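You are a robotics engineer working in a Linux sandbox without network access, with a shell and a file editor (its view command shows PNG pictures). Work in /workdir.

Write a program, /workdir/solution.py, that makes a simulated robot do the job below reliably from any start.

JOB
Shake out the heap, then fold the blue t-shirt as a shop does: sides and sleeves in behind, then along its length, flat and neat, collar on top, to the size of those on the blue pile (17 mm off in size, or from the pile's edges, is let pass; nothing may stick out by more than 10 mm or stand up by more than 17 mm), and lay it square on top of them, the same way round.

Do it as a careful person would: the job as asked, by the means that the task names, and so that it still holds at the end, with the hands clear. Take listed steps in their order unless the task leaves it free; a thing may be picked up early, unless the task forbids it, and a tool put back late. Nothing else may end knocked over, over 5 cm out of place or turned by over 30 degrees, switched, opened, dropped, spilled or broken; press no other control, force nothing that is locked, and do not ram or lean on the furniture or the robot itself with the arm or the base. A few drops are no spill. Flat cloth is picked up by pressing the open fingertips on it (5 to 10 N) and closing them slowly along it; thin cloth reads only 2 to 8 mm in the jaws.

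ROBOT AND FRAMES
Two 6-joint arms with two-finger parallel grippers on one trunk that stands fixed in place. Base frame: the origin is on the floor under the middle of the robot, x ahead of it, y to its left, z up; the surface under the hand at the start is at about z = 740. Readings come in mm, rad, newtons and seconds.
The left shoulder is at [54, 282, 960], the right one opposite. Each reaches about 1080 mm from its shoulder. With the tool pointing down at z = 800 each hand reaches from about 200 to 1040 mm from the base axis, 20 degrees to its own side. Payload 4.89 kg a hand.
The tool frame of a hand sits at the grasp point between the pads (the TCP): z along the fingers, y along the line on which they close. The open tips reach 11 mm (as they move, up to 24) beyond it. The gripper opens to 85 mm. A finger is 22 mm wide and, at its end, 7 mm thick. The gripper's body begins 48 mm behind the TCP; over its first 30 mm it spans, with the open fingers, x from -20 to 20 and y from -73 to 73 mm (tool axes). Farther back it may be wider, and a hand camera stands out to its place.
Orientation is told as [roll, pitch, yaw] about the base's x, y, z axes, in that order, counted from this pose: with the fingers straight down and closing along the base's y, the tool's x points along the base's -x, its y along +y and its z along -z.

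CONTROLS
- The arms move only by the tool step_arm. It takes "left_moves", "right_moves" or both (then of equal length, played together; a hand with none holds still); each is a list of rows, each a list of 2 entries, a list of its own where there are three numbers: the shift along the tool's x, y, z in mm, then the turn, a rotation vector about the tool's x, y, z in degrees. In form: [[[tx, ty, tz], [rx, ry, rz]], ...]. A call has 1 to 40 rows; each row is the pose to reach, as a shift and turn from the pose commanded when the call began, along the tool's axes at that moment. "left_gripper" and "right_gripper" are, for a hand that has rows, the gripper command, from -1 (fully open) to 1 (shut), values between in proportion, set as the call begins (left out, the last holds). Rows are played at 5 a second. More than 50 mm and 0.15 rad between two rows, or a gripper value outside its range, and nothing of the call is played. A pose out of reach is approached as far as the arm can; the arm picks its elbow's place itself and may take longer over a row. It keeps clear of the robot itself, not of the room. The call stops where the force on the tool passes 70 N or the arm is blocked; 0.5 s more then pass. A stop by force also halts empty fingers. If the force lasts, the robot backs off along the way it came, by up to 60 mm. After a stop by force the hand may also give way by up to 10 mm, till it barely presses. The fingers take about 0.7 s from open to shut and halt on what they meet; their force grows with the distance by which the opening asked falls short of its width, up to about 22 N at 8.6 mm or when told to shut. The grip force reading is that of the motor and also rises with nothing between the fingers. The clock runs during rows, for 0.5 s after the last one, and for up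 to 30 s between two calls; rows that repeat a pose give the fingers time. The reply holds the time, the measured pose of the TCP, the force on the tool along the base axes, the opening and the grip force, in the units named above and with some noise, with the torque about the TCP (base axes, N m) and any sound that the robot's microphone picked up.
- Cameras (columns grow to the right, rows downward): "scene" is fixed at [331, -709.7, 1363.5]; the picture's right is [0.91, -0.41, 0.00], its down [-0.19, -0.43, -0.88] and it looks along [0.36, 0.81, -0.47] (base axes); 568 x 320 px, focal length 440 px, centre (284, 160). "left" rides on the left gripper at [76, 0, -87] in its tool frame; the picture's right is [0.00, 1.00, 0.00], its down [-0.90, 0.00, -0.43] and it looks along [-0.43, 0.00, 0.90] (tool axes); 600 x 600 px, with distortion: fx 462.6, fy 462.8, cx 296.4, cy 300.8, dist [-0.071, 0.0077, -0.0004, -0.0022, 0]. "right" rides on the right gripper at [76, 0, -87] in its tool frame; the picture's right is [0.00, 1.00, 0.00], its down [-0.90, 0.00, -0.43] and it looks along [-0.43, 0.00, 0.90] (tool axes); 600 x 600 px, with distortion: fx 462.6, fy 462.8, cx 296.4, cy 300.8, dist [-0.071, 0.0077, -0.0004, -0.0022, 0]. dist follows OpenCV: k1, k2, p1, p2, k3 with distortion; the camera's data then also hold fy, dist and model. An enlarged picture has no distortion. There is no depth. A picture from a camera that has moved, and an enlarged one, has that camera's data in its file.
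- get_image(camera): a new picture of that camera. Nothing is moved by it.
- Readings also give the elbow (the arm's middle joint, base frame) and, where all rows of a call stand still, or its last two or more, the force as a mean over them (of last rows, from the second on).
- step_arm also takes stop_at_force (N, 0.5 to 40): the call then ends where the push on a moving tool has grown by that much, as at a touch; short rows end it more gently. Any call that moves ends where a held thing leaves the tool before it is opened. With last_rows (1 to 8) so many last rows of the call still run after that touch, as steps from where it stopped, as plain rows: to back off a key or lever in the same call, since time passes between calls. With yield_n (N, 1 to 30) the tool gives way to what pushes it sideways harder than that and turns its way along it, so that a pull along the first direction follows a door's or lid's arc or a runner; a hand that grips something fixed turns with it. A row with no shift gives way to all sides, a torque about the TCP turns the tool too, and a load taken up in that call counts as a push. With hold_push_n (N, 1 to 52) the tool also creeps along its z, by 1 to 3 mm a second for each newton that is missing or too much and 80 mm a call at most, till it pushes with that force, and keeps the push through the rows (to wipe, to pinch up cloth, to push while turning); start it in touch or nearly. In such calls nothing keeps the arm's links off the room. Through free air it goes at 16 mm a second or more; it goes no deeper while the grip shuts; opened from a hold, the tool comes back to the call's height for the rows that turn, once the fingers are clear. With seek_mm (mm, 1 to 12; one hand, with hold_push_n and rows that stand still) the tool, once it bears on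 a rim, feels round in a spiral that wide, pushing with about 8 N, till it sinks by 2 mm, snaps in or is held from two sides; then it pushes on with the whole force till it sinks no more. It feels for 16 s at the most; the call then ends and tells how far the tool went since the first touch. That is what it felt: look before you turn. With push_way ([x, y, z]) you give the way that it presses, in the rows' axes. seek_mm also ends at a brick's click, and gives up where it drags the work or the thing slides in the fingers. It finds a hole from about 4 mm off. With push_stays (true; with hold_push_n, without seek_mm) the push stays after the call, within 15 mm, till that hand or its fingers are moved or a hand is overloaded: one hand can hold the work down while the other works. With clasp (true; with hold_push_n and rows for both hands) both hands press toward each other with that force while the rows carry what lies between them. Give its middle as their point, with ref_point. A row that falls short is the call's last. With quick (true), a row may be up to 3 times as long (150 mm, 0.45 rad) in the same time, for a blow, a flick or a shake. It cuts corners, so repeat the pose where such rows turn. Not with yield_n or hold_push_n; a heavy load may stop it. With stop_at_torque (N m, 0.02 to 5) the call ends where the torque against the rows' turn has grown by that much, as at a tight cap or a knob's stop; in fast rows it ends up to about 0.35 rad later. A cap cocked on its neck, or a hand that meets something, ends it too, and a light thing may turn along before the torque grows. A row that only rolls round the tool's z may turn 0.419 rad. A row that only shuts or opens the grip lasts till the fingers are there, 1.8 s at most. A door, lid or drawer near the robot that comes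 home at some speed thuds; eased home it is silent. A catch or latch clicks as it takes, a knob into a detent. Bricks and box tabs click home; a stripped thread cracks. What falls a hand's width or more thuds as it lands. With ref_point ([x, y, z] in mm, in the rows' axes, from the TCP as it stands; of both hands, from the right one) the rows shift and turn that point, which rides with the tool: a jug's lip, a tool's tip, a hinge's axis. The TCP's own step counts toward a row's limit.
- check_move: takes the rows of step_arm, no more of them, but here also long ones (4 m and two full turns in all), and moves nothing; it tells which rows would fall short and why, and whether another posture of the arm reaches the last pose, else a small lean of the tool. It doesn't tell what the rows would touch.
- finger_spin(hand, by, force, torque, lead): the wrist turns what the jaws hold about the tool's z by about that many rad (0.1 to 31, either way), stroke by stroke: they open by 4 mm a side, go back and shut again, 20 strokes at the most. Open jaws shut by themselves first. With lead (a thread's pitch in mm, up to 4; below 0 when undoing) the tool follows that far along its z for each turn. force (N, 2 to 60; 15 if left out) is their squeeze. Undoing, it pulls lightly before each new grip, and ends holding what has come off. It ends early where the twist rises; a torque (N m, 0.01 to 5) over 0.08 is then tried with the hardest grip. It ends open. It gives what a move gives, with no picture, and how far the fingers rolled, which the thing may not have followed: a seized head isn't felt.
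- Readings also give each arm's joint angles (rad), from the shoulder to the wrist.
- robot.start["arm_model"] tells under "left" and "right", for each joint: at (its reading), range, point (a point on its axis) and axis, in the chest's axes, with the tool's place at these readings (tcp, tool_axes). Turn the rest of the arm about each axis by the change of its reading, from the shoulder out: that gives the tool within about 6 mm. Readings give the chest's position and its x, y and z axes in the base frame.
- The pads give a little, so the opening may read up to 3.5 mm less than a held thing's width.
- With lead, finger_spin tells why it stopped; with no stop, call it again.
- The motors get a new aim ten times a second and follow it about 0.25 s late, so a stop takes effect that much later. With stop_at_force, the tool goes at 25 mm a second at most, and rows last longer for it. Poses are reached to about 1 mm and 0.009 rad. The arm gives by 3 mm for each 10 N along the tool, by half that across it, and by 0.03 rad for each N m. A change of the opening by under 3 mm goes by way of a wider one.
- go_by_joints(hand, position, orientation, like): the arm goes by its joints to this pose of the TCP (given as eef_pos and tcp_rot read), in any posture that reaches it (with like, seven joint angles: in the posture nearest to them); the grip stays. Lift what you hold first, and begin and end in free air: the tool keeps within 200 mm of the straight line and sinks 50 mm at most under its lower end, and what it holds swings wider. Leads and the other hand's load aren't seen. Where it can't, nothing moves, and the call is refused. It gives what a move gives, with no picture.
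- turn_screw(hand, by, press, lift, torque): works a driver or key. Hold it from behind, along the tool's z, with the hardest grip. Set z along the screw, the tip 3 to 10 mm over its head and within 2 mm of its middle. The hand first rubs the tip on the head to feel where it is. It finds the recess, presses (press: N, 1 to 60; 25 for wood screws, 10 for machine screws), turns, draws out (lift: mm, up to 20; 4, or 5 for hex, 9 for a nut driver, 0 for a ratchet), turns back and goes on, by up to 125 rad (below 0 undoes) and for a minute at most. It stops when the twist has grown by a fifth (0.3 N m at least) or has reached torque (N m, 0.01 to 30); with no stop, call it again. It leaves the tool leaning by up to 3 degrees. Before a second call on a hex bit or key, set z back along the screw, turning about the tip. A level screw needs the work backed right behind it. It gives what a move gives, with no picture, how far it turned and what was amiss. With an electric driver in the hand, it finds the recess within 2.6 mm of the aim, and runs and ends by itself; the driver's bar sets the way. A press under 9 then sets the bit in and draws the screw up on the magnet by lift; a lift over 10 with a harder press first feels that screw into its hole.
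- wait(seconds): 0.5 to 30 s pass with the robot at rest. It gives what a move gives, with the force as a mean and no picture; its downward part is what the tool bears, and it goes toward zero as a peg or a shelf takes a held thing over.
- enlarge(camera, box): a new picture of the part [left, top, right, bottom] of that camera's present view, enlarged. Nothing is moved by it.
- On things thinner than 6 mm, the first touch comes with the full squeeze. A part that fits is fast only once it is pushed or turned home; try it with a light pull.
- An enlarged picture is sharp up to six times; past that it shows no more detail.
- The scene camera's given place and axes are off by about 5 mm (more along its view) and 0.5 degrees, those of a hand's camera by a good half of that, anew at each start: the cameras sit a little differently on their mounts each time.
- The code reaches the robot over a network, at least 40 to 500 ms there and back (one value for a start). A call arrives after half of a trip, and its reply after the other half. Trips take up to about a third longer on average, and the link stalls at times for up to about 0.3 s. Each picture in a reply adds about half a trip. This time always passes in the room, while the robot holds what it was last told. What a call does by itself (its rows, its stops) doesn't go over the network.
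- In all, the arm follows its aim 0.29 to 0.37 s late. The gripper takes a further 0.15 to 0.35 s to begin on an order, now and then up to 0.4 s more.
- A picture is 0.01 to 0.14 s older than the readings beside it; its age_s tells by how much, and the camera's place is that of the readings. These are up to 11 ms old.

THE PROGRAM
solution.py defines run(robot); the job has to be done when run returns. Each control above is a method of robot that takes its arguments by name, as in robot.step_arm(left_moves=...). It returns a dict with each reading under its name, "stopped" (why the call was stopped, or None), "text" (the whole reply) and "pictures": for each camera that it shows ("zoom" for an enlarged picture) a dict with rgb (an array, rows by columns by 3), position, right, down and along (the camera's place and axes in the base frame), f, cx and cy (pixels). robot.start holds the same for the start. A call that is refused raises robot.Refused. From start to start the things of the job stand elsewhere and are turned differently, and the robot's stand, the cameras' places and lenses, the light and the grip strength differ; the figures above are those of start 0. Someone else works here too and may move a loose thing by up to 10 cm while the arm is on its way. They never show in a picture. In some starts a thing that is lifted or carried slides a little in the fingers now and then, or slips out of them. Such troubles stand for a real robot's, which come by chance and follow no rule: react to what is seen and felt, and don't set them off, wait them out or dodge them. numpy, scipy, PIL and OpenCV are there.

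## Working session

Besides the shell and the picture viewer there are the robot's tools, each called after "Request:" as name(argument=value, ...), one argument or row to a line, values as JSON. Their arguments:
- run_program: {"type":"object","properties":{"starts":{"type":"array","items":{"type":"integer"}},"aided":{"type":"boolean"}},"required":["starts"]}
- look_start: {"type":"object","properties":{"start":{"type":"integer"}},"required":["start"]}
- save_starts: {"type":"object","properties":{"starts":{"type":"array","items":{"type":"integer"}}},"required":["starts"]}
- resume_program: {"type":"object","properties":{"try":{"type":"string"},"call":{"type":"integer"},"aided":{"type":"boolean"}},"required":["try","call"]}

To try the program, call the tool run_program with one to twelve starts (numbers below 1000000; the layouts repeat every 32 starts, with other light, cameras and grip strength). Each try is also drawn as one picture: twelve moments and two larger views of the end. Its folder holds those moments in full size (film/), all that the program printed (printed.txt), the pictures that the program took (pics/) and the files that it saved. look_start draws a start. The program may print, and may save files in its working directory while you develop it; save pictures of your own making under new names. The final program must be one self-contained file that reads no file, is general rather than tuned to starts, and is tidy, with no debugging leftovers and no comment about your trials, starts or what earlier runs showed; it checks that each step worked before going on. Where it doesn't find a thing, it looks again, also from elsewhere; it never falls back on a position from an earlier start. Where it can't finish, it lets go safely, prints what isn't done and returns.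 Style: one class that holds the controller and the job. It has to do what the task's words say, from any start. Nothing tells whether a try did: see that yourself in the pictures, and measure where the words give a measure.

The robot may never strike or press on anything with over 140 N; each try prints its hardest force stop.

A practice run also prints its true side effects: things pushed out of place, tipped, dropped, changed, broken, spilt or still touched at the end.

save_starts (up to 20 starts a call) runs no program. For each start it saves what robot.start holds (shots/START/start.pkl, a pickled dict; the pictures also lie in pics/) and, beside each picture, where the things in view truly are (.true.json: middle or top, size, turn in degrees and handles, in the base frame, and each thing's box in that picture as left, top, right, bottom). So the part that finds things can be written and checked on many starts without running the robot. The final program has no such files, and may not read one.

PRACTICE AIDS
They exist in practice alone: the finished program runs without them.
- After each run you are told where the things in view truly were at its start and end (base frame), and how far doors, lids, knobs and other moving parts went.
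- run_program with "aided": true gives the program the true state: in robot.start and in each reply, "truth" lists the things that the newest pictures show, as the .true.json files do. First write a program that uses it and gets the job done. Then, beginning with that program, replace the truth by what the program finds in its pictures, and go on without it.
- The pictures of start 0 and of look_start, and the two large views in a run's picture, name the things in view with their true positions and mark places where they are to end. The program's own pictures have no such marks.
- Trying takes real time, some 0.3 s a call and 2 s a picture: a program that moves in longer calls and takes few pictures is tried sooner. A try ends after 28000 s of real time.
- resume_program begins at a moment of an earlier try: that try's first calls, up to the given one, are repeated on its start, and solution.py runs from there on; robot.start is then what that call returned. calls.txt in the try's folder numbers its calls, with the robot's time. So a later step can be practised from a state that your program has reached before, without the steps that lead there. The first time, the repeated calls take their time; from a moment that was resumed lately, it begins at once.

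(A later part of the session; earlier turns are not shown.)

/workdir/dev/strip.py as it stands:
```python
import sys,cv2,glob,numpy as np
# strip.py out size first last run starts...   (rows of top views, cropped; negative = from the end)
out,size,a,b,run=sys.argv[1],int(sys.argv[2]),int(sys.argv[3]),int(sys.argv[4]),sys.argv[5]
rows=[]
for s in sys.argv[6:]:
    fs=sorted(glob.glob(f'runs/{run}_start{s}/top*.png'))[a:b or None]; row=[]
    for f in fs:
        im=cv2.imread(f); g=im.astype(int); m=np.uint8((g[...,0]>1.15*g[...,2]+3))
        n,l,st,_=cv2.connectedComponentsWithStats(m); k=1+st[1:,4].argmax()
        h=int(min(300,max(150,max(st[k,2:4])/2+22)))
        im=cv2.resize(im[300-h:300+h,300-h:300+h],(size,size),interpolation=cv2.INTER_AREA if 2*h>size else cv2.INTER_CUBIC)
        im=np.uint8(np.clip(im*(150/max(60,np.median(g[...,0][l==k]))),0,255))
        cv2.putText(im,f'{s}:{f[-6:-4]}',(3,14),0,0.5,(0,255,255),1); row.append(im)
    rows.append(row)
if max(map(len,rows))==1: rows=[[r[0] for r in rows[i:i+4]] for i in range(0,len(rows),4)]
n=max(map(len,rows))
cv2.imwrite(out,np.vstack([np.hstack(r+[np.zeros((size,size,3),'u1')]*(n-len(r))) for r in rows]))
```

View /workdir/view/m.png

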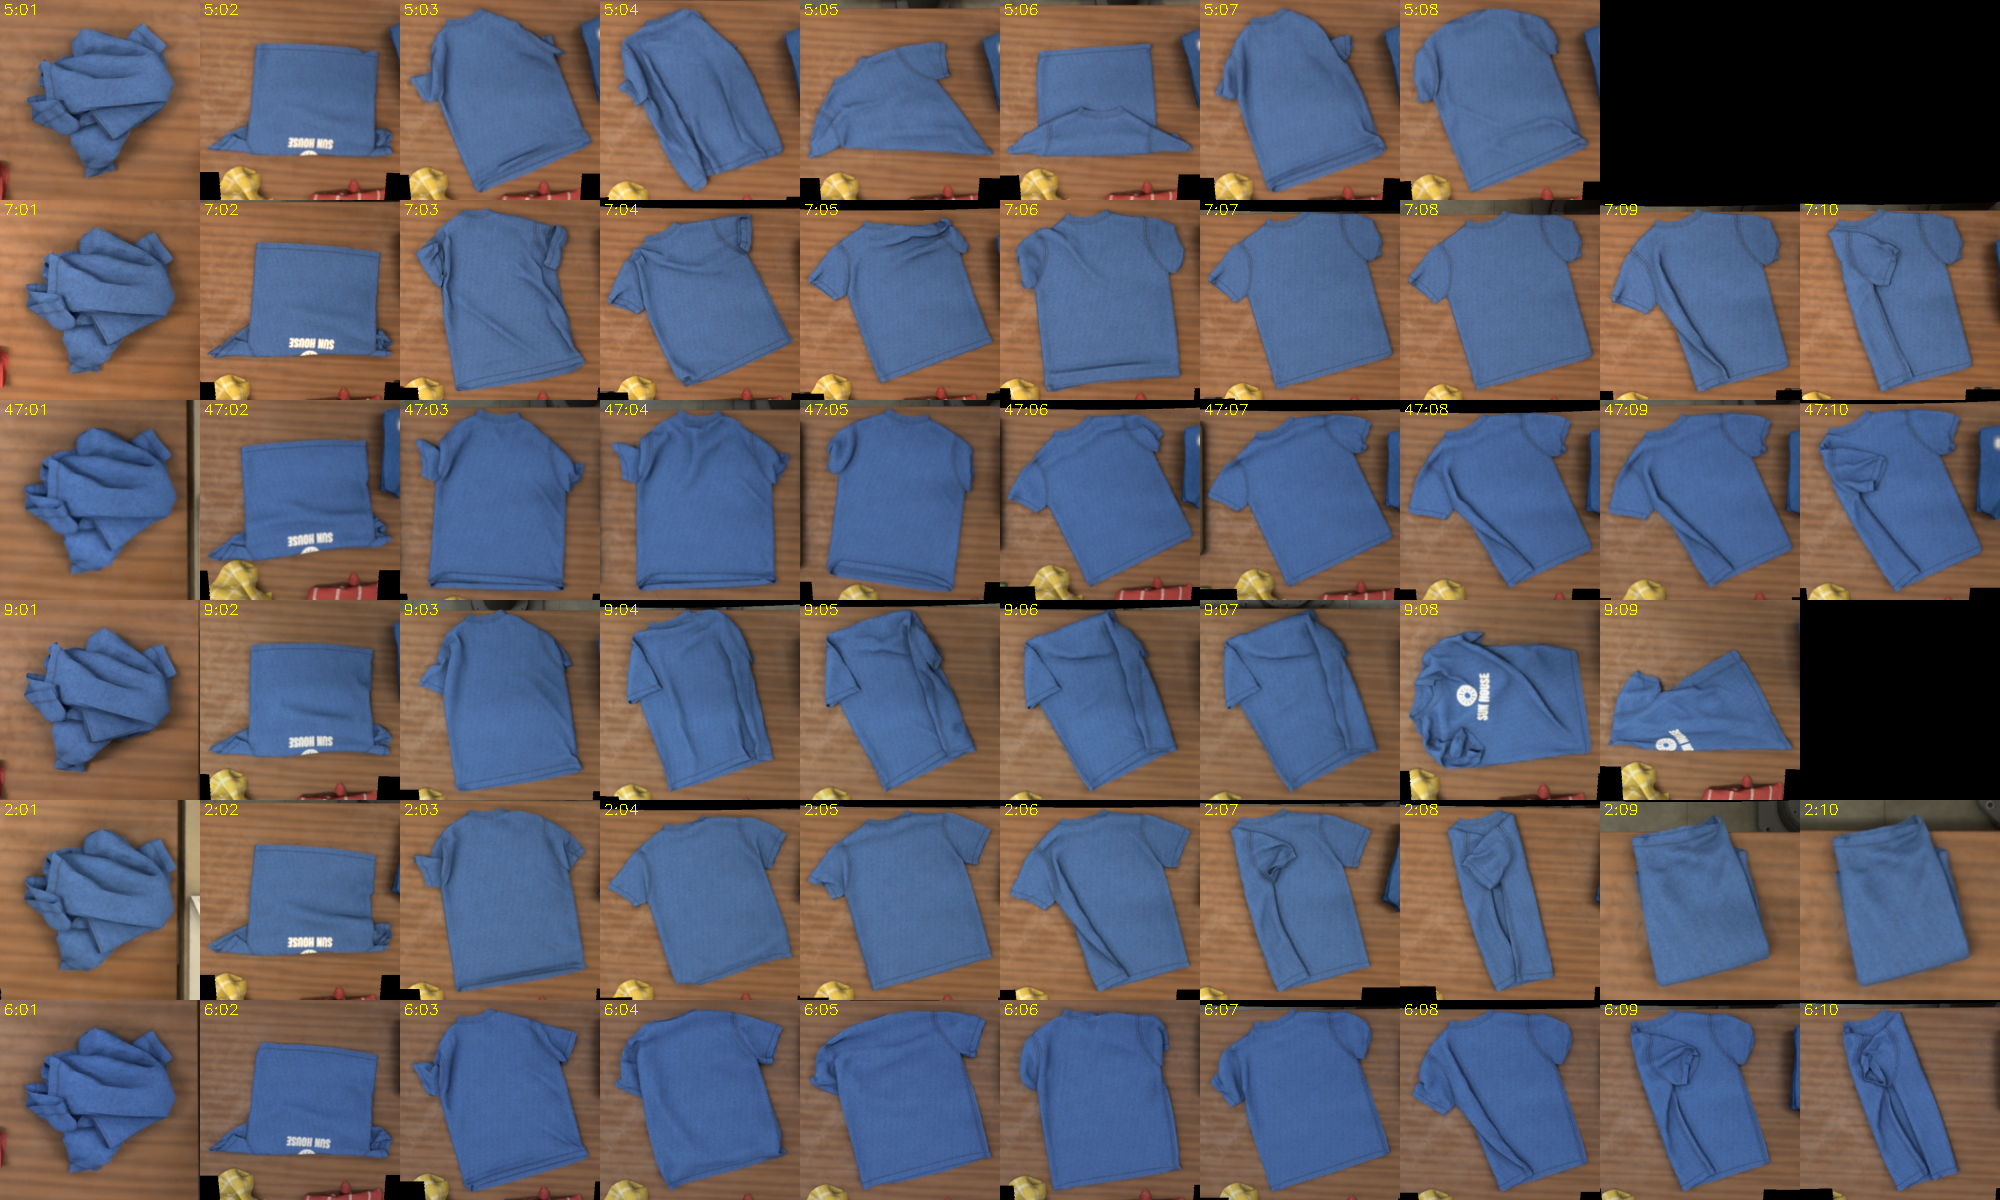

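View /workdir/view/n.png

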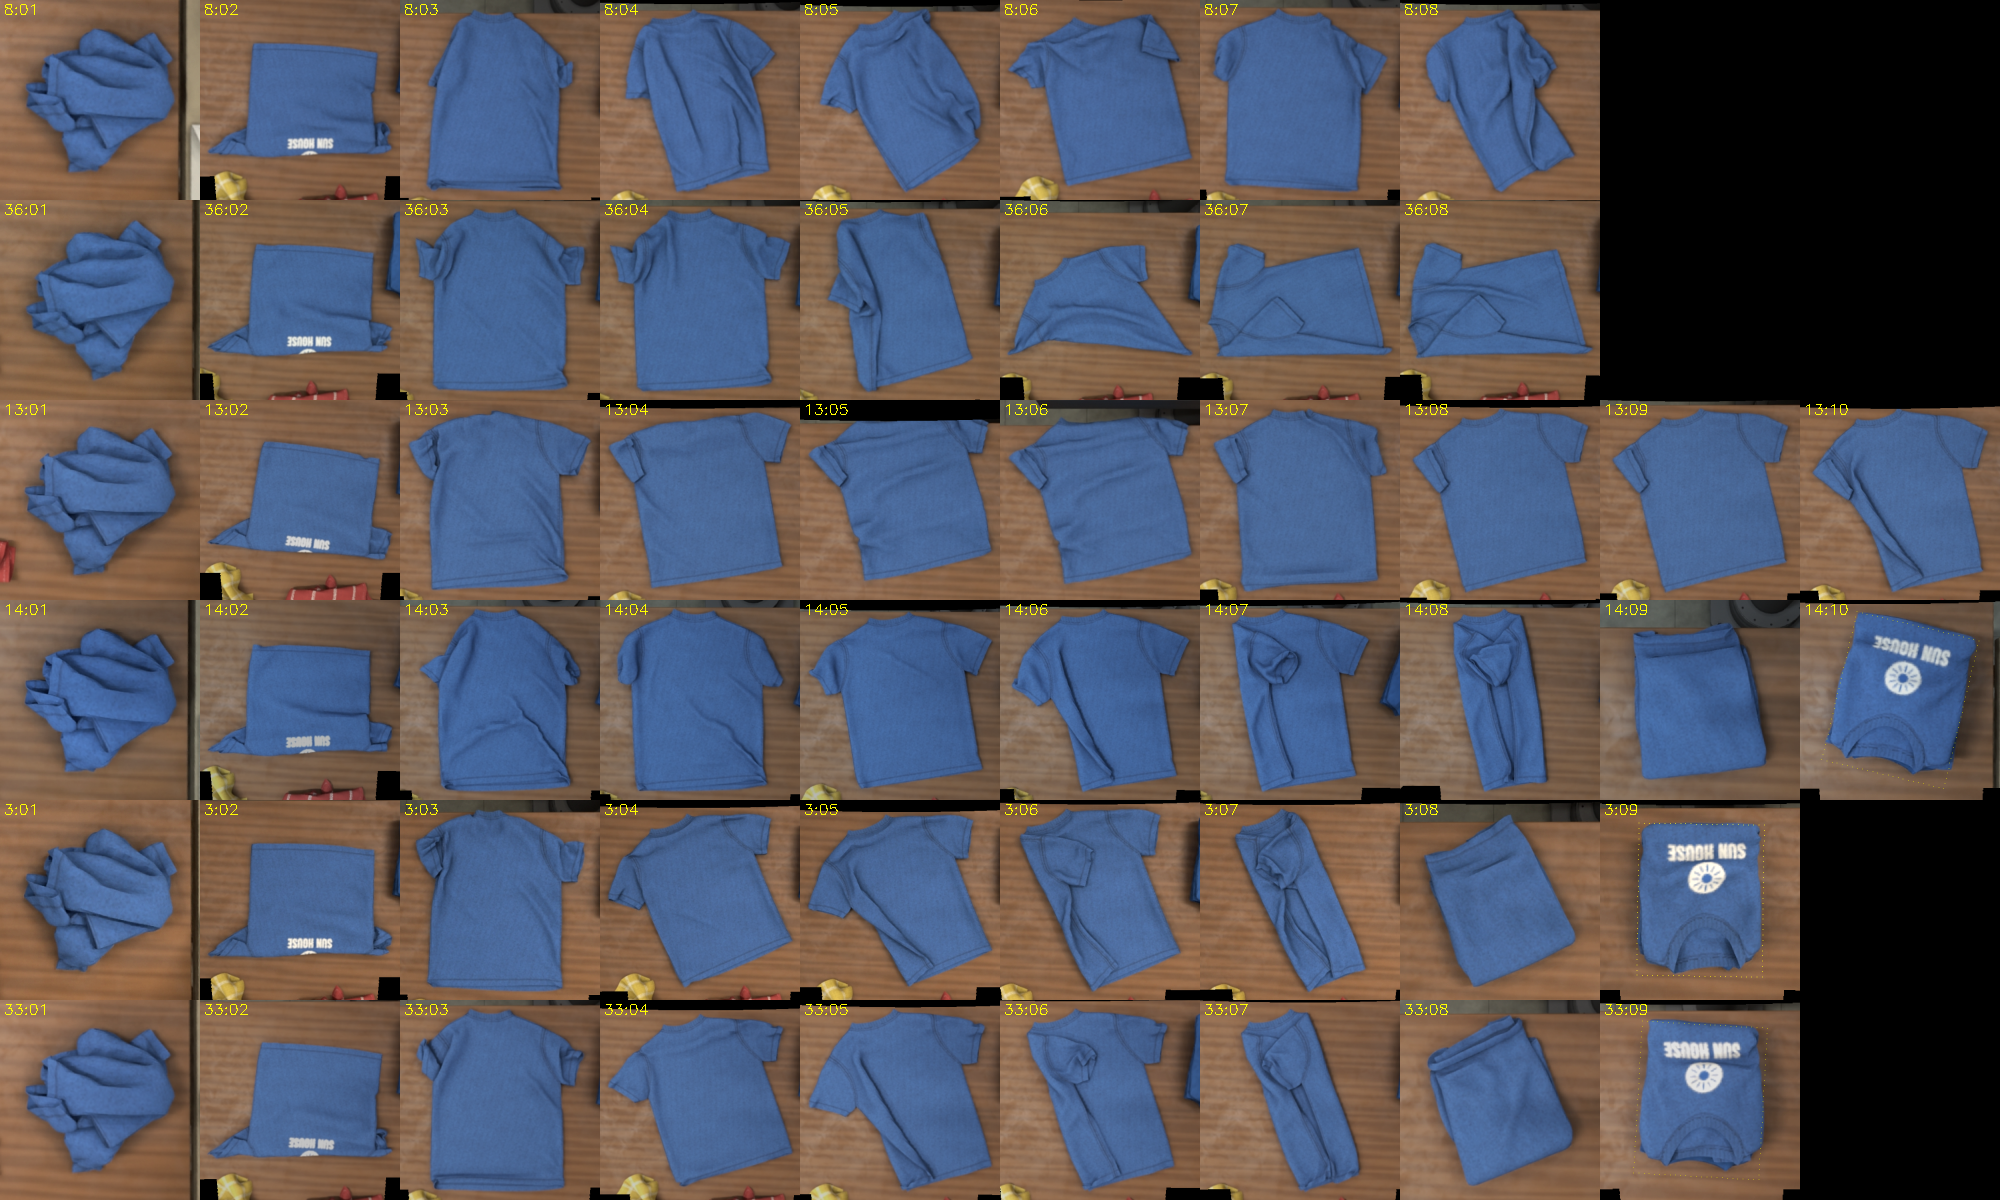

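```bash
cd /workdir; python3 dev/strip.py view/m.png 165 1 7 018 3 5 7 8 32 34;python3 dev/strip.py view/n.png 165 1 7 018 38 42 45 46 47 9; python3 -c "
import cv2,numpy as np
cv2.imwrite('view/m.png',np.hstack([cv2.imread('view/m.png'),cv2.imread('view/n.png')]))"; for s in 3 5 7 8 32 34 38 42 45 46 47 9; do echo -n "$s: "; grep -E "step " runs/018_start$s/log.txt | sed -E 's/ l:\[.*//; s/.*step //' | tr '\n' ' '; echo; done; grep -n "def open_by_hem" -B32 -A45 dev/main_v3.py
```

```text
3: tips hem shoulders 
5: tips hem hem shoulders shoulders 
7: tips hem tips hem hem hem " + step)  #DBG 
8: tips hem shoulders shoulders 
32: tips hem shoulders shoulders 
34: tips hem hem shoulders 
38: tips hem shoulders shoulders shoulders 
42: tips hem shoulders hem shoulders 
45: tips hem shoulders 
46: tips hem shoulders hem shoulders 
47: tips hem shoulders shoulders 
9: tips hem shoulders shoulders 
```

View /workdir/view/m.png

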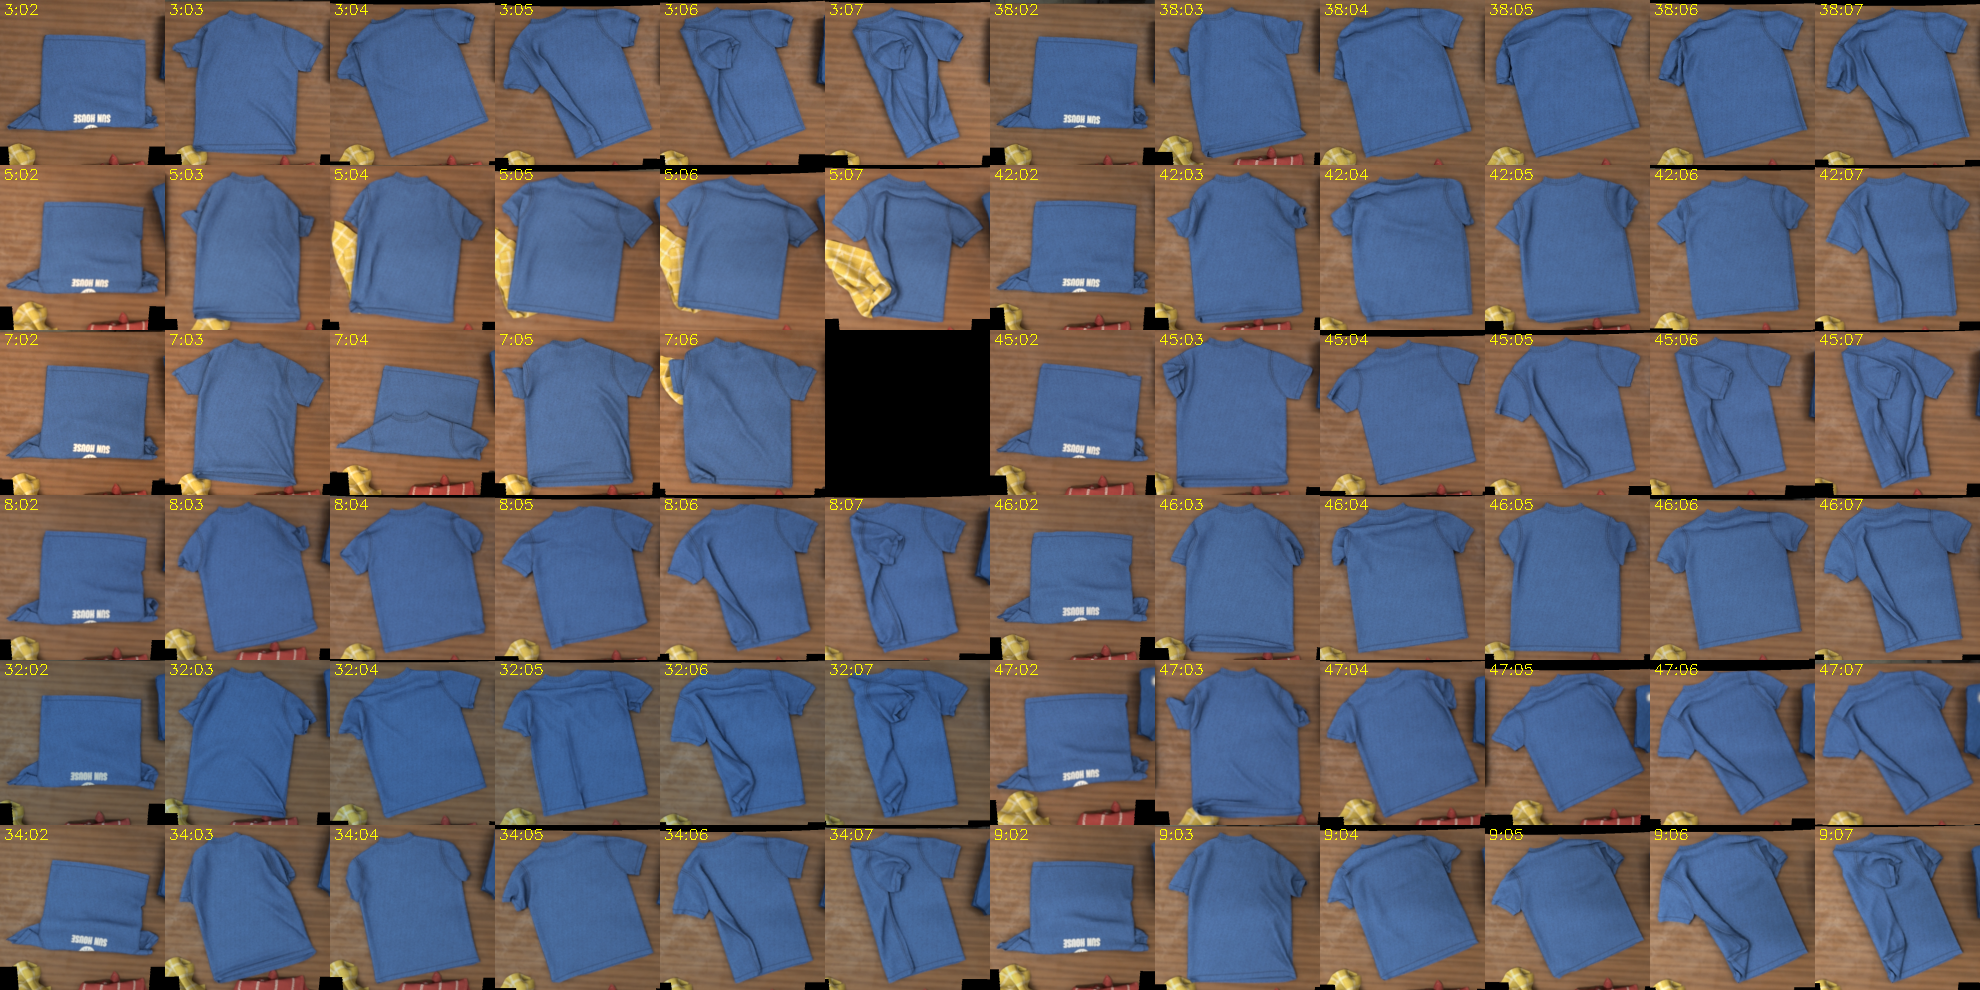

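```bash
cd /workdir; grep -n "def open_by_edge\|def shake_out\|def lay\|def open_" dev/main_v3.py; sed -n "$(grep -n 'def open_by_edge' dev/main_v3.py | cut -d: -f1),+75p" dev/main_v3.py; for s in 5 9 8 36 47; do echo == $s; grep -E "fit|yoke|shoulders|view|taut|pinched|step" runs/023_start$s/log.txt | sed -n '8,36p' | cut -c1-150; done
```

```text
466:    def open_spot(self):
662:    def open_by_tips(self, view, outline, vary):
686:    def open_by_one_tip(self, view, outline):
699:    def open_by_edge(self, view, outline, frame, places, spot, end, hang):
723:    def shake_out(self):
    def open_by_edge(self, view, outline, frame, places, spot, end, hang):
        """Takes two places of one edge of the shirt, shakes it and lays it anew in the spot."""
        points = sorted(to_table(frame, places), key=lambda p: -p[1])
        across = unit(points[0] - points[1])
        targets = self.grasp_poses(points, [normal(across)] * 2, 0.5) if across[1] > 0.35 else None
        if not targets:
            return False
        if self.pinch(targets, view):
            way, span = spot[1] * np.sign(end - LENGTH / 2), self.span()
            end = to_table(spot, (end, 0))
            top = self.abreast(end - way * (hang - 50), way, span / 2 - 2, hang + 75)
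            if not (self.carry(self.hoist(HANDS, outline.mean(0), hang + 75) + [top]) and self.tauten(span + 30, 6)
                    and self.shake(HANDS) and self.drape(end, way, hang)):
                self.put_down()
        return True

    def shoulder(self, outline, frame, side):
        """Where to pinch the shoulder: as far out as its seam lies open."""
        for v in range(self.shoulder_v, 100, -10):
            u = self.edge(outline, frame, side * v, True)
            if u > np.interp(v, (56, 130, 161, 180, 238), (425, 394, 381, 368, 310)) - 22:
                return u - 6, side * v
        return 385, side * 110

    def shake_out(self):
        """Spreads the shirt face down, collar near and sleeves open; gives its view, outline and frame."""
        steps = []
        for _ in range(24):
            view, outline = self.find_shirt(650 if steps else 450)
            state, frame = self.recognise(outline)
            step = None
            if state == "flat":
                face_up = self.is_print(view, region(outline)).sum() > 800
                sleeve, body = self.flaws(view, outline, frame)
                clear = sample(self.room, to_table(frame, mirrored(BODY))).min() > -12
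                patience = steps.count("shoulders")
                if not face_up and clear and frame[1][0] < -0.85 and sleeve > 4300 - 700 * patience and body < 11 + 2 * patience:
                    return view, outline, frame
                if face_up != (frame[1][0] > 0):
                    state = None
                    steps += ["tips"] * 3
                else:
                    places = [self.shoulder(outline, frame, side) for side in (1, -1)]
                    level = np.mean([u for u, _ in places])
                    self.note("shoulders", np.array(places).ravel())  #DBG
                    if self.open_by_edge(view, outline, frame, places, self.folding_spot(), level, level - 6):
                        step = "shoulders"
            if state and not step and steps[-3:] != ["hem"] * 3:
                places = [(self.edge(outline, frame, v, False) + 6, v) for v in (145, -145)]
                if np.isfinite(places).all() and self.open_by_edge(view, outline, frame, places, self.passing_spot(), 6, LENGTH - 12):
                    step = "hem"
            if not step:
                step = "one tip" if steps[-3:] == ["tips"] * 3 else "tips"
                if step == "tips":
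                    self.open_by_tips(view, outline, vary=bool(steps))
                else:
                    self.open_by_one_tip(view, outline)
            steps.append(step)
            self.log("step " + step)  #DBG
        raise RuntimeError("the shirt would not lie flat")

    # ---------------------------------------------------------------- folding

    @staticmethod
    def side_line(outline, frame, side, last=340):
        """v of that side's edge at the hem and at the shoulder."""
        u, v = to_frame(frame, outline).T
        keep = (u > 25) & (u < last) & (side * v > 40)
        return np.polyval(np.polyfit(u[keep], v[keep], 1), (0, 380))

    def turn_over(self, view, frame, start, end, landing):
        """Carries that place of an edge over, in a low arc."""
        start, end = to_table(frame, [start, end])
        hand = self.nearest_hand(start, end)
        target = self.grasp_pose(hand, start, end - start, 0.0, slack=0.9)
        if target is None or not self.pinch({hand: target}, view, self.gather):
== 5
    view 2 c 26 origin [234.0, -437.0]
    fit 0.38 1.0
    yoke 0.7 None None
[72s r697 c32] pinched l:[416, 52, 2] L0.00 F[-0.7, 0.2, 5.7] w2.5 g23.9 r:[394, -240, 2] L0.00 F[0.4, -0.5, 5.1] w2.8 g23.8
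[78s r748 c34] taut 317 l:[306, -21, 484] L0.01 F[1.2, -2.7, -0.8] w2.5 g23.9 r:[416, -319, 485] L0.00 F[-0.5, 2.6, -1.0] w2.8 g23.7
[89s r839 c39] step hem l:[621, 96, 112] L0.00 F[0.2, -0.3, -0.4] w35.9 g0.1 r:[733, -202, 112] L0.00 F[0.2, 0.2, -0.2] w36.2 g0.0
    view 3 c 41 origin [236.0, -408.0]
    fit 0.85 0.99
    yoke 0.7 None None
    shoulders [403.54  92.   400.99 -62.  ]
[106s r898 c48] pinched l:[316, -119, 3] L0.11 F[1.4, 0.0, 5.6] w1.7 g23.6 r:[378, -266, 3] L0.10 F[0.6, -0.3, 7.4] w2.5 g23.0
[112s r938 c50] taut 181 l:[604, 24, 466] L0.10 F[1.2, -2.3, -0.6] w1.7 g23.8 r:[679, -141, 468] L0.11 F[-1.3, 1.4, 0.6] w2.5 g24.0
[124s r1039 c55] step shoulders l:[267, -128, 112] L0.04 F[0.4, -0.6, -0.3] w21.9 g0.0 r:[341, -293, 110] L0.04 F[-0.3, -0.1, -1.2] w22.6 g0.0
    view 4 c 57 origin [206.0, -413.0]
    fit 0.48 0.77
    yoke 0.7 None None
[141s r1124 c64] pinched l:[627, 79, 2] L0.00 F[2.0, -0.8, 5.2] w3.4 g23.9 r:[475, -305, 0] L0.00 F[-1.4, 2.8, 7.3] w2.7 g23.8
[148s r1222 c66] taut 500 l:[394, 118, 517] L0.00 F[0.1, -0.5, -0.8] w3.4 g24.2 r:[392, -380, 519] L0.00 F[-0.2, 0.2, -0.8] w2.7 g23.9
[153s r1259 c69] taut 500 l:[394, 120, 517] L0.00 F[0.2, -1.1, -0.4] w3.4 g24.0 r:[392, -382, 517] L0.00 F[0.7, 1.2, 0.3] w2.7 g23.9
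[164s r1375 c74] step tips l:[646, 109, 106] L0.00 F[0.5, 0.4, -1.1] w35.8 g0.1 r:[649, -372, 109] L0.00 F[0.4, 0.9, -0.9] w35.6 g0.0
    view 5 c 76 origin [209.0, -428.0]
    fit 0.5 0.69
[185s r1518 c83] pinched l:[362, -18, 2] L0.00 F[0.3, -1.1, 6.9] w4.9 g5.9 r:[656, -366, 0] L0.00 F[0.2, 0.5, 6.5] w4.6 g4.9
[188s r1557 c85] pinched anew l:[363, -18, 2] L0.00 F[1.0, 0.7, 6.6] w4.2 g22.4 r:[656, -366, 0] L0.00 F[-0.4, -0.6, 6.0] w3.3 g16.8
[195s r1640 c87] taut 500 l:[396, 118, 517] L0.00 F[-0.1, -2.1, 0.4] w4.2 g22.3 r:[393, -380, 518] L0.00 F[0.1, 1.9, -0.2] w3.3 g17.1
[199s r1682 c90] taut 500 l:[395, 120, 517] L0.00 F[-1.1, -1.5, 0.2] w4.2 g21.0 r:[391, -382, 517] L0.00 F[-0.1, 2.0, -0.1] w3.3 g17.2
[210s r1792 c95] step tips l:[648, 109, 103] L0.00 F[-0.1, 0.0, 0.1] w35.9 g0.0 r:[647, -372, 107] L0.00 F[-0.8, 0.0, -0.2] w36.4 g0.0
    view 6 c 97 origin [219.0, -426.0]
    fit 0.4 0.94
== 9
    view 2 c 26 origin [220.0, -302.0]
    fit 0.35 1.0
    yoke 0.7 None None
[72s r689 c33] pinched l:[395, 174, 2] L0.01 F[1.5, 0.5, 6.4] w2.4 g37.9 r:[383, -120, 2] L0.01 F[1.8, -0.6, 6.0] w1.7 g38.0
[78s r736 c35] taut 324 l:[306, 135, 486] L0.00 F[0.5, -1.3, 0.0] w2.4 g37.6 r:[375, -181, 487] L0.00 F[-0.7, 1.9, -0.1] w1.7 g38.3
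[89s r825 c40] step hem l:[637, 203, 105] L0.00 F[-0.1, 1.0, -0.4] w36.6 g0.0 r:[702, -112, 106] L0.00 F[0.1, -0.3, 0.0] w35.7 g0.1
    view 3 c 42 origin [178.0, -306.0]
    fit 0.78 0.99
    yoke 0.7 None None
    shoulders [408.53  95.   412.16 -65.  ]
[105s r882 c48] pinched l:[286, 42, 3] L0.10 F[0.9, -0.1, 5.9] w2.2 g37.3 r:[315, -116, 3] L0.09 F[0.7, 1.3, 5.8] w3.1 g29.1
[110s r928 c50] taut 191 l:[608, 129, 476] L0.10 F[0.4, -0.6, -0.2] w2.2 g38.0 r:[674, -48, 474] L0.13 F[0.0, 2.6, -1.0] w2.9 g28.2
[122s r1036 c55] step shoulders l:[254, 0, 109] L0.01 F[-1.0, -0.3, 0.1] w22.4 g0.0 r:[317, -174, 108] L0.01 F[-0.1, -0.5, 0.0] w22.1 g0.1
    view 4 c 57 origin [184.0, -316.0]
    fit 0.58 0.71
    yoke 0.89 [453.06   2.16] -0.48
    shoulders [ 412.33   85.    395.63 -115.  ]
[141s r1175 c63] pinched l:[272, 27, 3] L0.00 F[0.1, -0.4, 5.7] w4.1 g7.1 r:[323, -166, 2] L0.01 F[1.2, 0.9, 5.9] w2.8 g38.0
[144s r1228 c65] pinched anew l:[272, 26, 3] L0.00 F[-0.3, 0.1, 4.9] w3.2 g26.3 r:[323, -166, 2] L0.01 F[1.1, 0.3, 6.6] w2.8 g37.6
[150s r1287 c67] taut 208 l:[605, 140, 469] L0.00 F[1.6, -3.0, -0.6] w3.2 g26.0 r:[674, -56, 470] L0.04 F[-1.6, 3.3, -0.2] w2.8 g37.4
[162s r1441 c72] step shoulders l:[257, 11, 111] L0.00 F[-0.1, -0.5, 0.3] w22.5 g0.1 r:[328, -183, 111] L0.00 F[0.0, -0.3, -0.4] w22.1 g0.1
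    view 5 c 74 origin [184.0, -320.0]
    fit 0.4 0.74
    yoke 0.84 [446.3    3.29] -3.79
    shoulders [396.91 115.   414.67 -85.  ]
[182s r1611 c81] pinched l:[277, -4, 3] L0.00 F[1.9, 0.2, 5.5] w3.7 g29.4 r:[352, -197, 4] L0.01 F[1.3, -0.6, 6.6] w4.7 g6.3
[186s r1660 c83] pinched anew l:[277, -4, 3] L0.00 F[0.4, 0.1, 4.7] w3.7 g29.6 r:[352, -197, 4] L0.00 F[-0.4, -0.7, 5.5] w3.2 g29.8
[191s r1724 c85] taut 230 l:[600, 150, 471] L0.00 F[0.8, -3.5, 0.3] w3.7 g28.1 r:[679, -66, 473] L0.06 F[-1.5, 1.8, 0.3] w3.2 g29.5
[203s r1841 c90] step shoulders l:[248, 21, 112] L0.00 F[0.6, 1.1, 0.6] w21.7 g0.0 r:[329, -194, 109] L0.00 F[0.0, 0.3, -0.1] w22.4 g0.1
== 8
    view 2 c 26 origin [267.0, -706.0]
    fit 0.32 1.0
    yoke 0.7 None None
[77s r738 c33] pinched l:[449, -224, 2] L0.00 F[2.1, 0.1, 6.9] w2.6 g33.6 r:[426, -511, 2] L0.01 F[0.6, -0.5, 4.5] w1.8 g33.8
[83s r795 c35] taut 317 l:[378, -247, 485] L0.18 F[0.7, -3.0, 0.4] w2.6 g33.2 r:[380, -563, 486] L0.01 F[-0.5, 3.0, -1.2] w1.8 g34.2
[95s r878 c40] step hem l:[717, -251, 110] L0.18 F[0.0, -0.3, -0.4] w36.0 g0.2 r:[717, -560, 110] L0.00 F[0.0, 0.7, 0.3] w36.0 g0.1
    view 3 c 42 origin [216.0, -702.0]
    fit 0.82 0.94
    yoke 0.7 None None
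    shoulders [414.51  75.   407.46 -62.  ]
[118s r981 c49] pinched l:[343, -351, 5] L0.29 F[-0.2, 1.2, 5.9] w2.5 g30.5 r:[335, -487, 4] L0.19 F[1.3, -1.0, 6.0] w4.8 g7.6
[121s r1017 c51] pinched anew l:[343, -351, 5] L0.29 F[0.4, -0.5, 4.0] w2.5 g30.6 r:[335, -487, 4] L0.19 F[1.1, 0.7, 6.1] w3.6 g21.0
[127s r1082 c53] taut 161 l:[673, -287, 475] L0.76 F[0.8, -2.7, -0.1] w2.1 g30.8 r:[719, -441, 475] L0.16 F[-0.7, 3.4, 0.1] w3.6 g20.4
[139s r1222 c58] step shoulders l:[333, -386, 143] L0.31 F[0.6, -0.4, 0.2] w35.9 g0.1 r:[375, -539, 148] L0.11 F[-0.8, 0.1, -0.4] w36.4 g0.1
    view 4 c 60 origin [227.0, -717.0]
    fit 0.6 0.66
    yoke 0.84 [447.92  -1.25] -8.06
    shoulders [ 410.13   85.    393.97 -115.  ]
[162s r1343 c67] pinched l:[333, -351, 6] L0.40 F[0.5, 0.6, 7.3] w4.5 g4.7 r:[342, -556, 2] L0.01 F[-0.4, 1.5, 7.6] w1.4 g33.4
[166s r1406 c69] pinched anew l:[333, -351, 6] L0.39 F[1.4, -1.4, 7.1] w2.7 g34.1 r:[342, -556, 2] L0.01 F[0.2, 1.3, 8.5] w1.4 g34.1
[172s r1498 c71] taut 230 l:[663, -253, 468] L0.62 F[0.4, -2.2, -0.6] w2.7 g33.8 r:[727, -474, 469] L0.00 F[-1.9, 2.2, 0.4] w1.4 g33.8
[184s r1623 c76] step shoulders l:[331, -350, 144] L0.28 F[-1.1, 0.3, -0.3] w36.4 g0.1 r:[389, -566, 145] L0.00 F[0.1, 0.0, 0.2] w35.6 g0.1
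    view 5 c 78 origin [233.0, -716.0]
    fit 0.52 0.69
    yoke 0.97 [4.4113e+02 5.0000e-02] 7.61
    shoulders [ 365.08  145.    386.98 -125.  ]
[207s r1755 c85] pinched l:[323, -331, 4] L0.30 F[-1.5, -1.6, 8.6] w1.7 g33.7 r:[454, -573, 2] L0.01 F[0.3, -1.5, 5.0] w3.6 g14.1
[214s r1822 c87] taut 305 l:[652, -219, 444] L0.48 F[-0.1, 0.3, -0.1] w1.2 g33.6 r:[737, -512, 442] L0.00 F[0.0, 0.3, 0.2] w3.6 g13.8
[225s r1928 c92] step shoulders l:[343, -307, 107] L0.14 F[-0.6, 0.6, 0.1] w36.3 g0.1 r:[428, -594, 108] L0.00 F[0.0, 1.0, 0.5] w36.4 g0.1
== 36
    view 2 c 25 origin [220.0, -682.0]
    fit 0.35 0.99
    yoke 0.7 None None
[69s r653 c31] pinched l:[404, -200, 2] L0.00 F[0.9, 0.8, 6.3] w2.9 g26.1 r:[378, -493, 2] L0.00 F[0.7, 0.3, 5.4] w1.4 g25.9
[74s r697 c33] taut 325 l:[347, -235, 485] L0.12 F[0.4, -1.5, -0.8] w2.9 g25.4 r:[348, -557, 484] L0.00 F[0.6, 0.7, 0.1] w1.4 g26.0
[86s r788 c38] step hem l:[686, -238, 107] L0.06 F[-0.7, -0.3, 0.3] w35.7 g0.1 r:[685, -555, 105] L0.00 F[-0.8, 0.0, 0.2] w35.8 g0.1
    view 3 c 40 origin [192.0, -686.0]
    fit 0.98 0.99
    yoke 0.7 None None
    shoulders [400.37 105.   406.19 -75.  ]
[104s r836 c46] pinched l:[300, -312, 3] L0.33 F[-1.2, -0.1, 6.0] w0.0 g20.3 r:[308, -492, 4] L0.31 F[-0.1, 0.4, 13.1] w2.0 g26.2
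[109s r883 c49] pinched l:[301, -314, 4] L0.32 F[-2.3, 2.8, 11.0] w0.0 g21.4 r:[307, -493, 5] L0.31 F[-0.1, 0.2, 1.9] w2.0 g25.8
[114s r916 c51] step shoulders l:[300, -313, 102] L0.67 F[-0.1, -0.1, 0.6] w36.1 g0.1 r:[308, -493, 103] L0.31 F[-0.5, -0.3, 0.2] w36.2 g0.0
    view 4 c 53 origin [180.0, -687.0]
    fit 1.0 0.99
    yoke 0.76 [427.01  -4.04] -5.47
    sleeves [2938 4658] [209.57 224.43] hem [ 2.  0.  0.  0. -0. -1. -1. -1. -0.  0.  2.] sides -7.68 2.52 yoke [388. 398. 415. 424. 433. 405. 381.]
    shoulders [ 416.12   75.    398.18 -105.  ]
[131s r969 c60] pinched l:[299, -292, 5] L0.37 F[0.3, -0.3, 3.1] w2.2 g25.7 r:[271, -470, 4] L0.31 F[1.6, -0.5, 13.3] w2.2 g25.7
[138s r1030 c62] taut 210 l:[631, -301, 472] L0.70 F[0.6, -3.0, -0.1] w2.2 g25.9 r:[660, -507, 474] L0.04 F[-0.2, 2.1, -0.3] w2.2 g25.5
[151s r1187 c67] step shoulders l:[283, -353, 106] L0.86 F[0.3, 0.6, 0.3] w35.8 g0.0 r:[312, -554, 110] L0.08 F[0.3, 0.3, -0.6] w36.6 g0.1
    view 5 c 69 origin [180.0, -690.0]
    fit 0.5 0.73
    yoke 0.7 None None
[171s r1285 c75] pinched l:[620, -225, 3] L0.01 F[0.8, -0.2, 5.5] w4.6 g5.8 r:[471, -557, 2] L0.00 F[1.5, 0.1, 5.3] w3.1 g25.8
[174s r1313 c77] pinched anew l:[620, -225, 3] L0.00 F[0.8, 0.7, 5.3] w3.6 g17.6 r:[471, -557, 2] L0.00 F[1.1, -0.7, 5.7] w3.1 g25.4
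[182s r1427 c79] taut 500 l:[384, -155, 517] L0.22 F[-0.2, -0.3, -0.3] w3.6 g17.2 r:[385, -653, 517] L0.00 F[0.4, 0.5, -0.4] w3.1 g26.1
[186s r1483 c82] taut 500 l:[382, -155, 517] L0.22 F[-0.9, 0.0, -0.6] w3.6 g17.5 r:[384, -652, 519] L0.00 F[-0.5, 0.9, -0.6] w3.1 g25.7
[197s r1590 c87] step tips l:[641, -163, 107] L0.00 F[-0.2, 0.1, -0.8] w36.2 g0.1 r:[639, -643, 107] L0.00 F[-0.9, 0.1, 0.8] w36.4 g0.1
== 47
    view 2 c 25 origin [256.0, -637.0]
    fit 0.34 1.0
    yoke 0.7 None None
[80s r812 c32] pinched l:[414, -182, 2] L0.01 F[-0.4, 1.2, 6.7] w2.7 g37.1 r:[424, -471, 2] L0.01 F[1.6, -0.1, 5.4] w2.6 g36.9
[86s r874 c34] taut 318 l:[346, -220, 485] L0.07 F[0.2, -2.6, 0.1] w2.7 g37.1 r:[323, -537, 486] L0.01 F[-0.1, 3.2, -1.5] w2.6 g36.9
[99s r971 c39] step hem l:[680, -245, 109] L0.08 F[0.1, 0.5, 0.7] w36.3 g0.1 r:[658, -558, 111] L0.00 F[0.2, -0.2, 0.1] w36.4 g0.1
    view 3 c 41 origin [180.0, -686.0]
    fit 0.78 1.0
    yoke 0.7 None None
    shoulders [402.97  85.   400.8  -62.  ]
[123s r1079 c47] pinched l:[290, -320, 4] L0.26 F[-0.6, 0.2, 7.0] w0.8 g36.8 r:[287, -468, 5] L0.26 F[0.6, -0.2, 6.1] w2.4 g14.5
[129s r1156 c50] pinched l:[292, -320, 5] L0.27 F[0.8, 0.4, 5.2] w0.1 g29.8 r:[287, -468, 5] L0.26 F[0.7, 0.1, 6.9] w2.4 g13.8
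[134s r1224 c52] step shoulders l:[293, -318, 104] L0.40 F[0.5, 0.5, 1.0] w35.8 g0.0 r:[287, -468, 103] L0.26 F[-0.2, -0.7, 0.1] w36.0 g0.0
    view 4 c 54 origin [169.0, -694.0]
    fit 0.5 1.0
    yoke 0.7 None None
[152s r1292 c60] pinched l:[656, -235, 3] L0.01 F[-1.2, -0.3, 5.2] w2.8 g37.5 r:[671, -523, 4] L0.01 F[-0.8, -0.2, 5.5] w2.6 g36.6
[159s r1347 c62] taut 312 l:[344, -222, 483] L0.08 F[0.1, -2.8, -0.6] w2.8 g37.2 r:[321, -533, 485] L0.00 F[0.1, 2.3, 0.4] w2.6 g36.8
[171s r1518 c67] step hem l:[681, -248, 112] L0.08 F[-0.6, -0.8, 0.3] w36.1 g0.1 r:[658, -558, 110] L0.00 F[-0.2, -0.5, -0.7] w36.2 g0.1
    view 5 c 69 origin [196.0, -688.0]
    fit 0.98 0.99
    yoke 0.74 [427.82  -2.67] -3.25
    shoulders [ 370.95  145.    380.08 -145.  ]
[193s r1609 c76] pinched l:[355, -220, 3] L0.01 F[1.3, -1.3, 6.3] w3.1 g36.4 r:[309, -511, 5] L0.35 F[1.1, -0.9, 11.5] w2.2 g36.4
[201s r1700 c78] taut 325 l:[591, -128, 440] L0.16 F[0.1, -1.1, -0.1] w2.6 g36.7 r:[724, -424, 443] L0.00 F[-0.1, 0.8, 0.1] w2.2 g36.7
[214s r1820 c83] step shoulders l:[300, -258, 106] L0.26 F[0.3, 0.2, 0.2] w36.1 g0.0 r:[429, -551, 109] L0.00 F[-0.4, 0.2, 0.7] w36.0 g0.0
    view 6 c 85 origin [228.0, -660.0]
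    fit 1.0 1.0
    yoke 1.0 [424.4   -1.63] -2.27
```

```bash
cd /workdir; for s in 14 13 3 33; do echo == $s; grep -E "box|RESULT left|hem fold|packet|sleeves|RESULT print" runs/023_start$s/log.txt | cut -c1-240; done; for s in 7 6 47 2; do echo == $s; grep -E "sleeves|profile|hem fold" runs/023_start$s/log.txt | cut -c1-220; done; python3 dev/strip.py view/m.png 390 -2 0 023 14 13;  python3 dev/strip.py view/n.png 390 -2 0 023 3 33; python3 -c "
import cv2,numpy as np
cv2.imwrite('view/m.png',np.hstack([cv2.imread('view/m.png'),cv2.imread('view/n.png')]))"
```

```text
== 14
    sleeves [5758 6334] [236.5  241.55] hem [-1. -1. -2. -1. -1. -1. -1. -1.  0.  1.  1.] sides -2.35 2.57 yoke [390. 406. 420. 420. 430. 409. 395.]
    hem fold [ -9.03 -14.22] 429.75 419.75
    packet 214.08 214.08 223.6 width 189.84 2.73 0.9
    RESULT left [92, 90, 93, 95, 96, 98, 96] right [-93, -91, -96, -96, -95, -93, -95] near [-118, -120, -120, -119, -118] far [103, 101, 93, 104, 95]
    RESULT print [-10.01  -4.09] -0.18
    box None dict_keys(['name', 'centre', 'corners', 'top_z', 'own_corners', 'lies_open', 'neck'])
box failed 'box'
    box None 
box failed 'box'
== 13
    sleeves [3129 7590] [210.7  245.88] hem [-2. -2. -1. -2. -2. -1. -1. -1. -2. -2. -2.] sides -0.29 5.15 yoke [397. 408. 421. 419. 429. 411. 396.]
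    sleeves [3108 7577] [210.48 245.86] hem [-3. -2. -1. -2. -1. -1. -1. -1. -1. -3. -3.] sides -0.2 5.11 yoke [397. 408. 422. 419. 429. 411. 396.]
    hem fold [-10.44 -12.53] 429.03 418.03
    packet 208.12 208.12 230.21 width 186.32 1.87 0.83
    RESULT left [91, 93, 98, 102, 104, 106, 93] right [-91, -84, -86, -87, -87, -87, -81] near [-113, -115, -116, -116, -116] far [104, 109, 93, 104, 101]
    RESULT print [-5.96  5.82] 2.69
    box None dict_keys(['name', 'centre', 'corners', 'top_z', 'own_corners', 'lies_open', 'neck'])
box failed 'box'
    box None 
box failed 'box'
== 3
    sleeves [6503 6084] [242.5  239.11] hem [ 2. -0. -1. -2. -2. -2. -1. -0.  3.  8.  6.] sides -6.94 -0.3 yoke [381. 398. 410. 414. 423. 410. 395.]
    hem fold [ -7.53 -14.32] 424.75 408.35
    packet 204.92 204.92 225.16 width 184.25 4.64 0.88
    RESULT left [88, 87, 89, 91, 91, 91, 79] right [-90, -90, -93, -92, -92, -94, -82] near [-114, -115, -116, -115, -116] far [99, 110, 105, 105, 102]
    RESULT print [-13.13   8.6 ] 2.55
    box None dict_keys(['name', 'centre', 'corners', 'top_z', 'own_corners', 'lies_open', 'neck'])
box failed 'box'
    box None 
box failed 'box'
== 33
    sleeves [6786 5523] [252.5  235.69] hem [-1. -1. -0. -1.  0.  1.  2.  4.  5.  4.  6.] sides -4.08 1.4 yoke [380. 396. 409. 412. 422. 405. 392.]
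    hem fold [-5.03 -9.11] 422.59 396.31
    packet 207.64 207.64 219.34 width 178.15 2.61 0.91
    RESULT left [81, 86, 91, 95, 97, 97, 80] right [-85, -83, -85, -88, -89, -88, -77] near [-118, -119, -117, -116, -116] far [93, 100, 92, 103, 94]
    RESULT print [-13.75   3.83] 2.67
    box None dict_keys(['name', 'centre', 'corners', 'top_z', 'own_corners', 'lies_open', 'neck'])
box failed 'box'
    box None 
box failed 'box'
== 7
    sleeves [5713 1878] [239.85 199.77] hem [ 1.  0. -1. -1. -1. -1.  0.  2.  5.  8. 16.] sides -15.08 1.86 yoke [380. 389. 400. 418. 413. 402. 391.]
    sleeves [7544 5185] [250.63 216.18] hem [-1. -2. -2. -2. -1. -2. -1. -1. -2. -0. -2.] sides -3.47 1.01 yoke [395. 406. 421. 417. 430. 412. 400.]
    profile [83. 85. 88. 92. 93. 94. 94. 91. 89. 92.] [-152. -153. -155. -156. -157. -158. -202. -215. -208. -173.]
    profile [75. 79. 83. 87. 89. 89. 89. 86. 83. 86.] [-73. -74. -74. -74. -73. -73. -71. -72. -73. -75.]
== 6
    sleeves [4891 4003] [221.91 210.37] hem [ 0.  0.  0. -0. -1. -1. -0.  0.  1.  1.  1.] sides -2.88 1.84 yoke [392. 405. 418. 420. 426. 405. 395.]
    profile [78. 81. 85. 85. 86. 87. 87. 87. 86. 83.] [-152. -153. -154. -154. -154. -153. -182. -210. -209. -166.]
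    profile [70. 76. 79. 82. 84. 85. 86. 86. 84. 81.] [-89. -90. -90. -90. -89. -86. -83. -81. -79. -76.]
== 47
    sleeves [7406 3688] [254.12 211.91] hem [-1. -1. -2. -1. -0. -0. -0.  0.  0.  0. -0.] sides -7.01 2.31 yoke [388. 402. 421. 417. 429. 410. 395.]
    sleeves [7458 6117] [253.13 242.21] hem [ 1.  0. -0.  0.  1.  1.  1.  1.  2.  2.  2.] sides -1.34 1.92 yoke [390. 403. 418. 414. 424. 405. 391.]
    profile [ 86.  92.  96. 101. 105. 107. 108. 108. 106. 101.] [-155. -155. -156. -157. -158. -159. -204. -233. -229. -169.]
== 2
    sleeves [6645 5965] [249.42 237.69] hem [-3.  2.  2.  4.  1. -0. -1. -2. -2.  7. 17.] sides -7.61 1.48 yoke [386. 400. 411. 413. 426. 409. 395.]
    sleeves [5726 6885] [242.35 245.84] hem [ 1.  1. -1. -1. -3. -2. -2. -1.  1.  0.  0.] sides -2.66 0.53 yoke [395. 404. 423. 415. 427. 410. 397.]
    profile [88. 92. 95. 97. 98. 99. 98. 97. 94. 91.] [-151. -152. -153. -153. -153. -153. -202. -231. -226. -170.]
    profile [79. 85. 87. 91. 92. 93. 93. 92. 89. 86.] [-75. -77. -78. -80. -81. -82. -82. -84. -85. -84.]
    hem fold [ -9.38 -15.02] 429.88 421.16
    profile [89. 88. 87. 85. 86. 80.] [-89. -86. -88. -86. -86. -65.]
```

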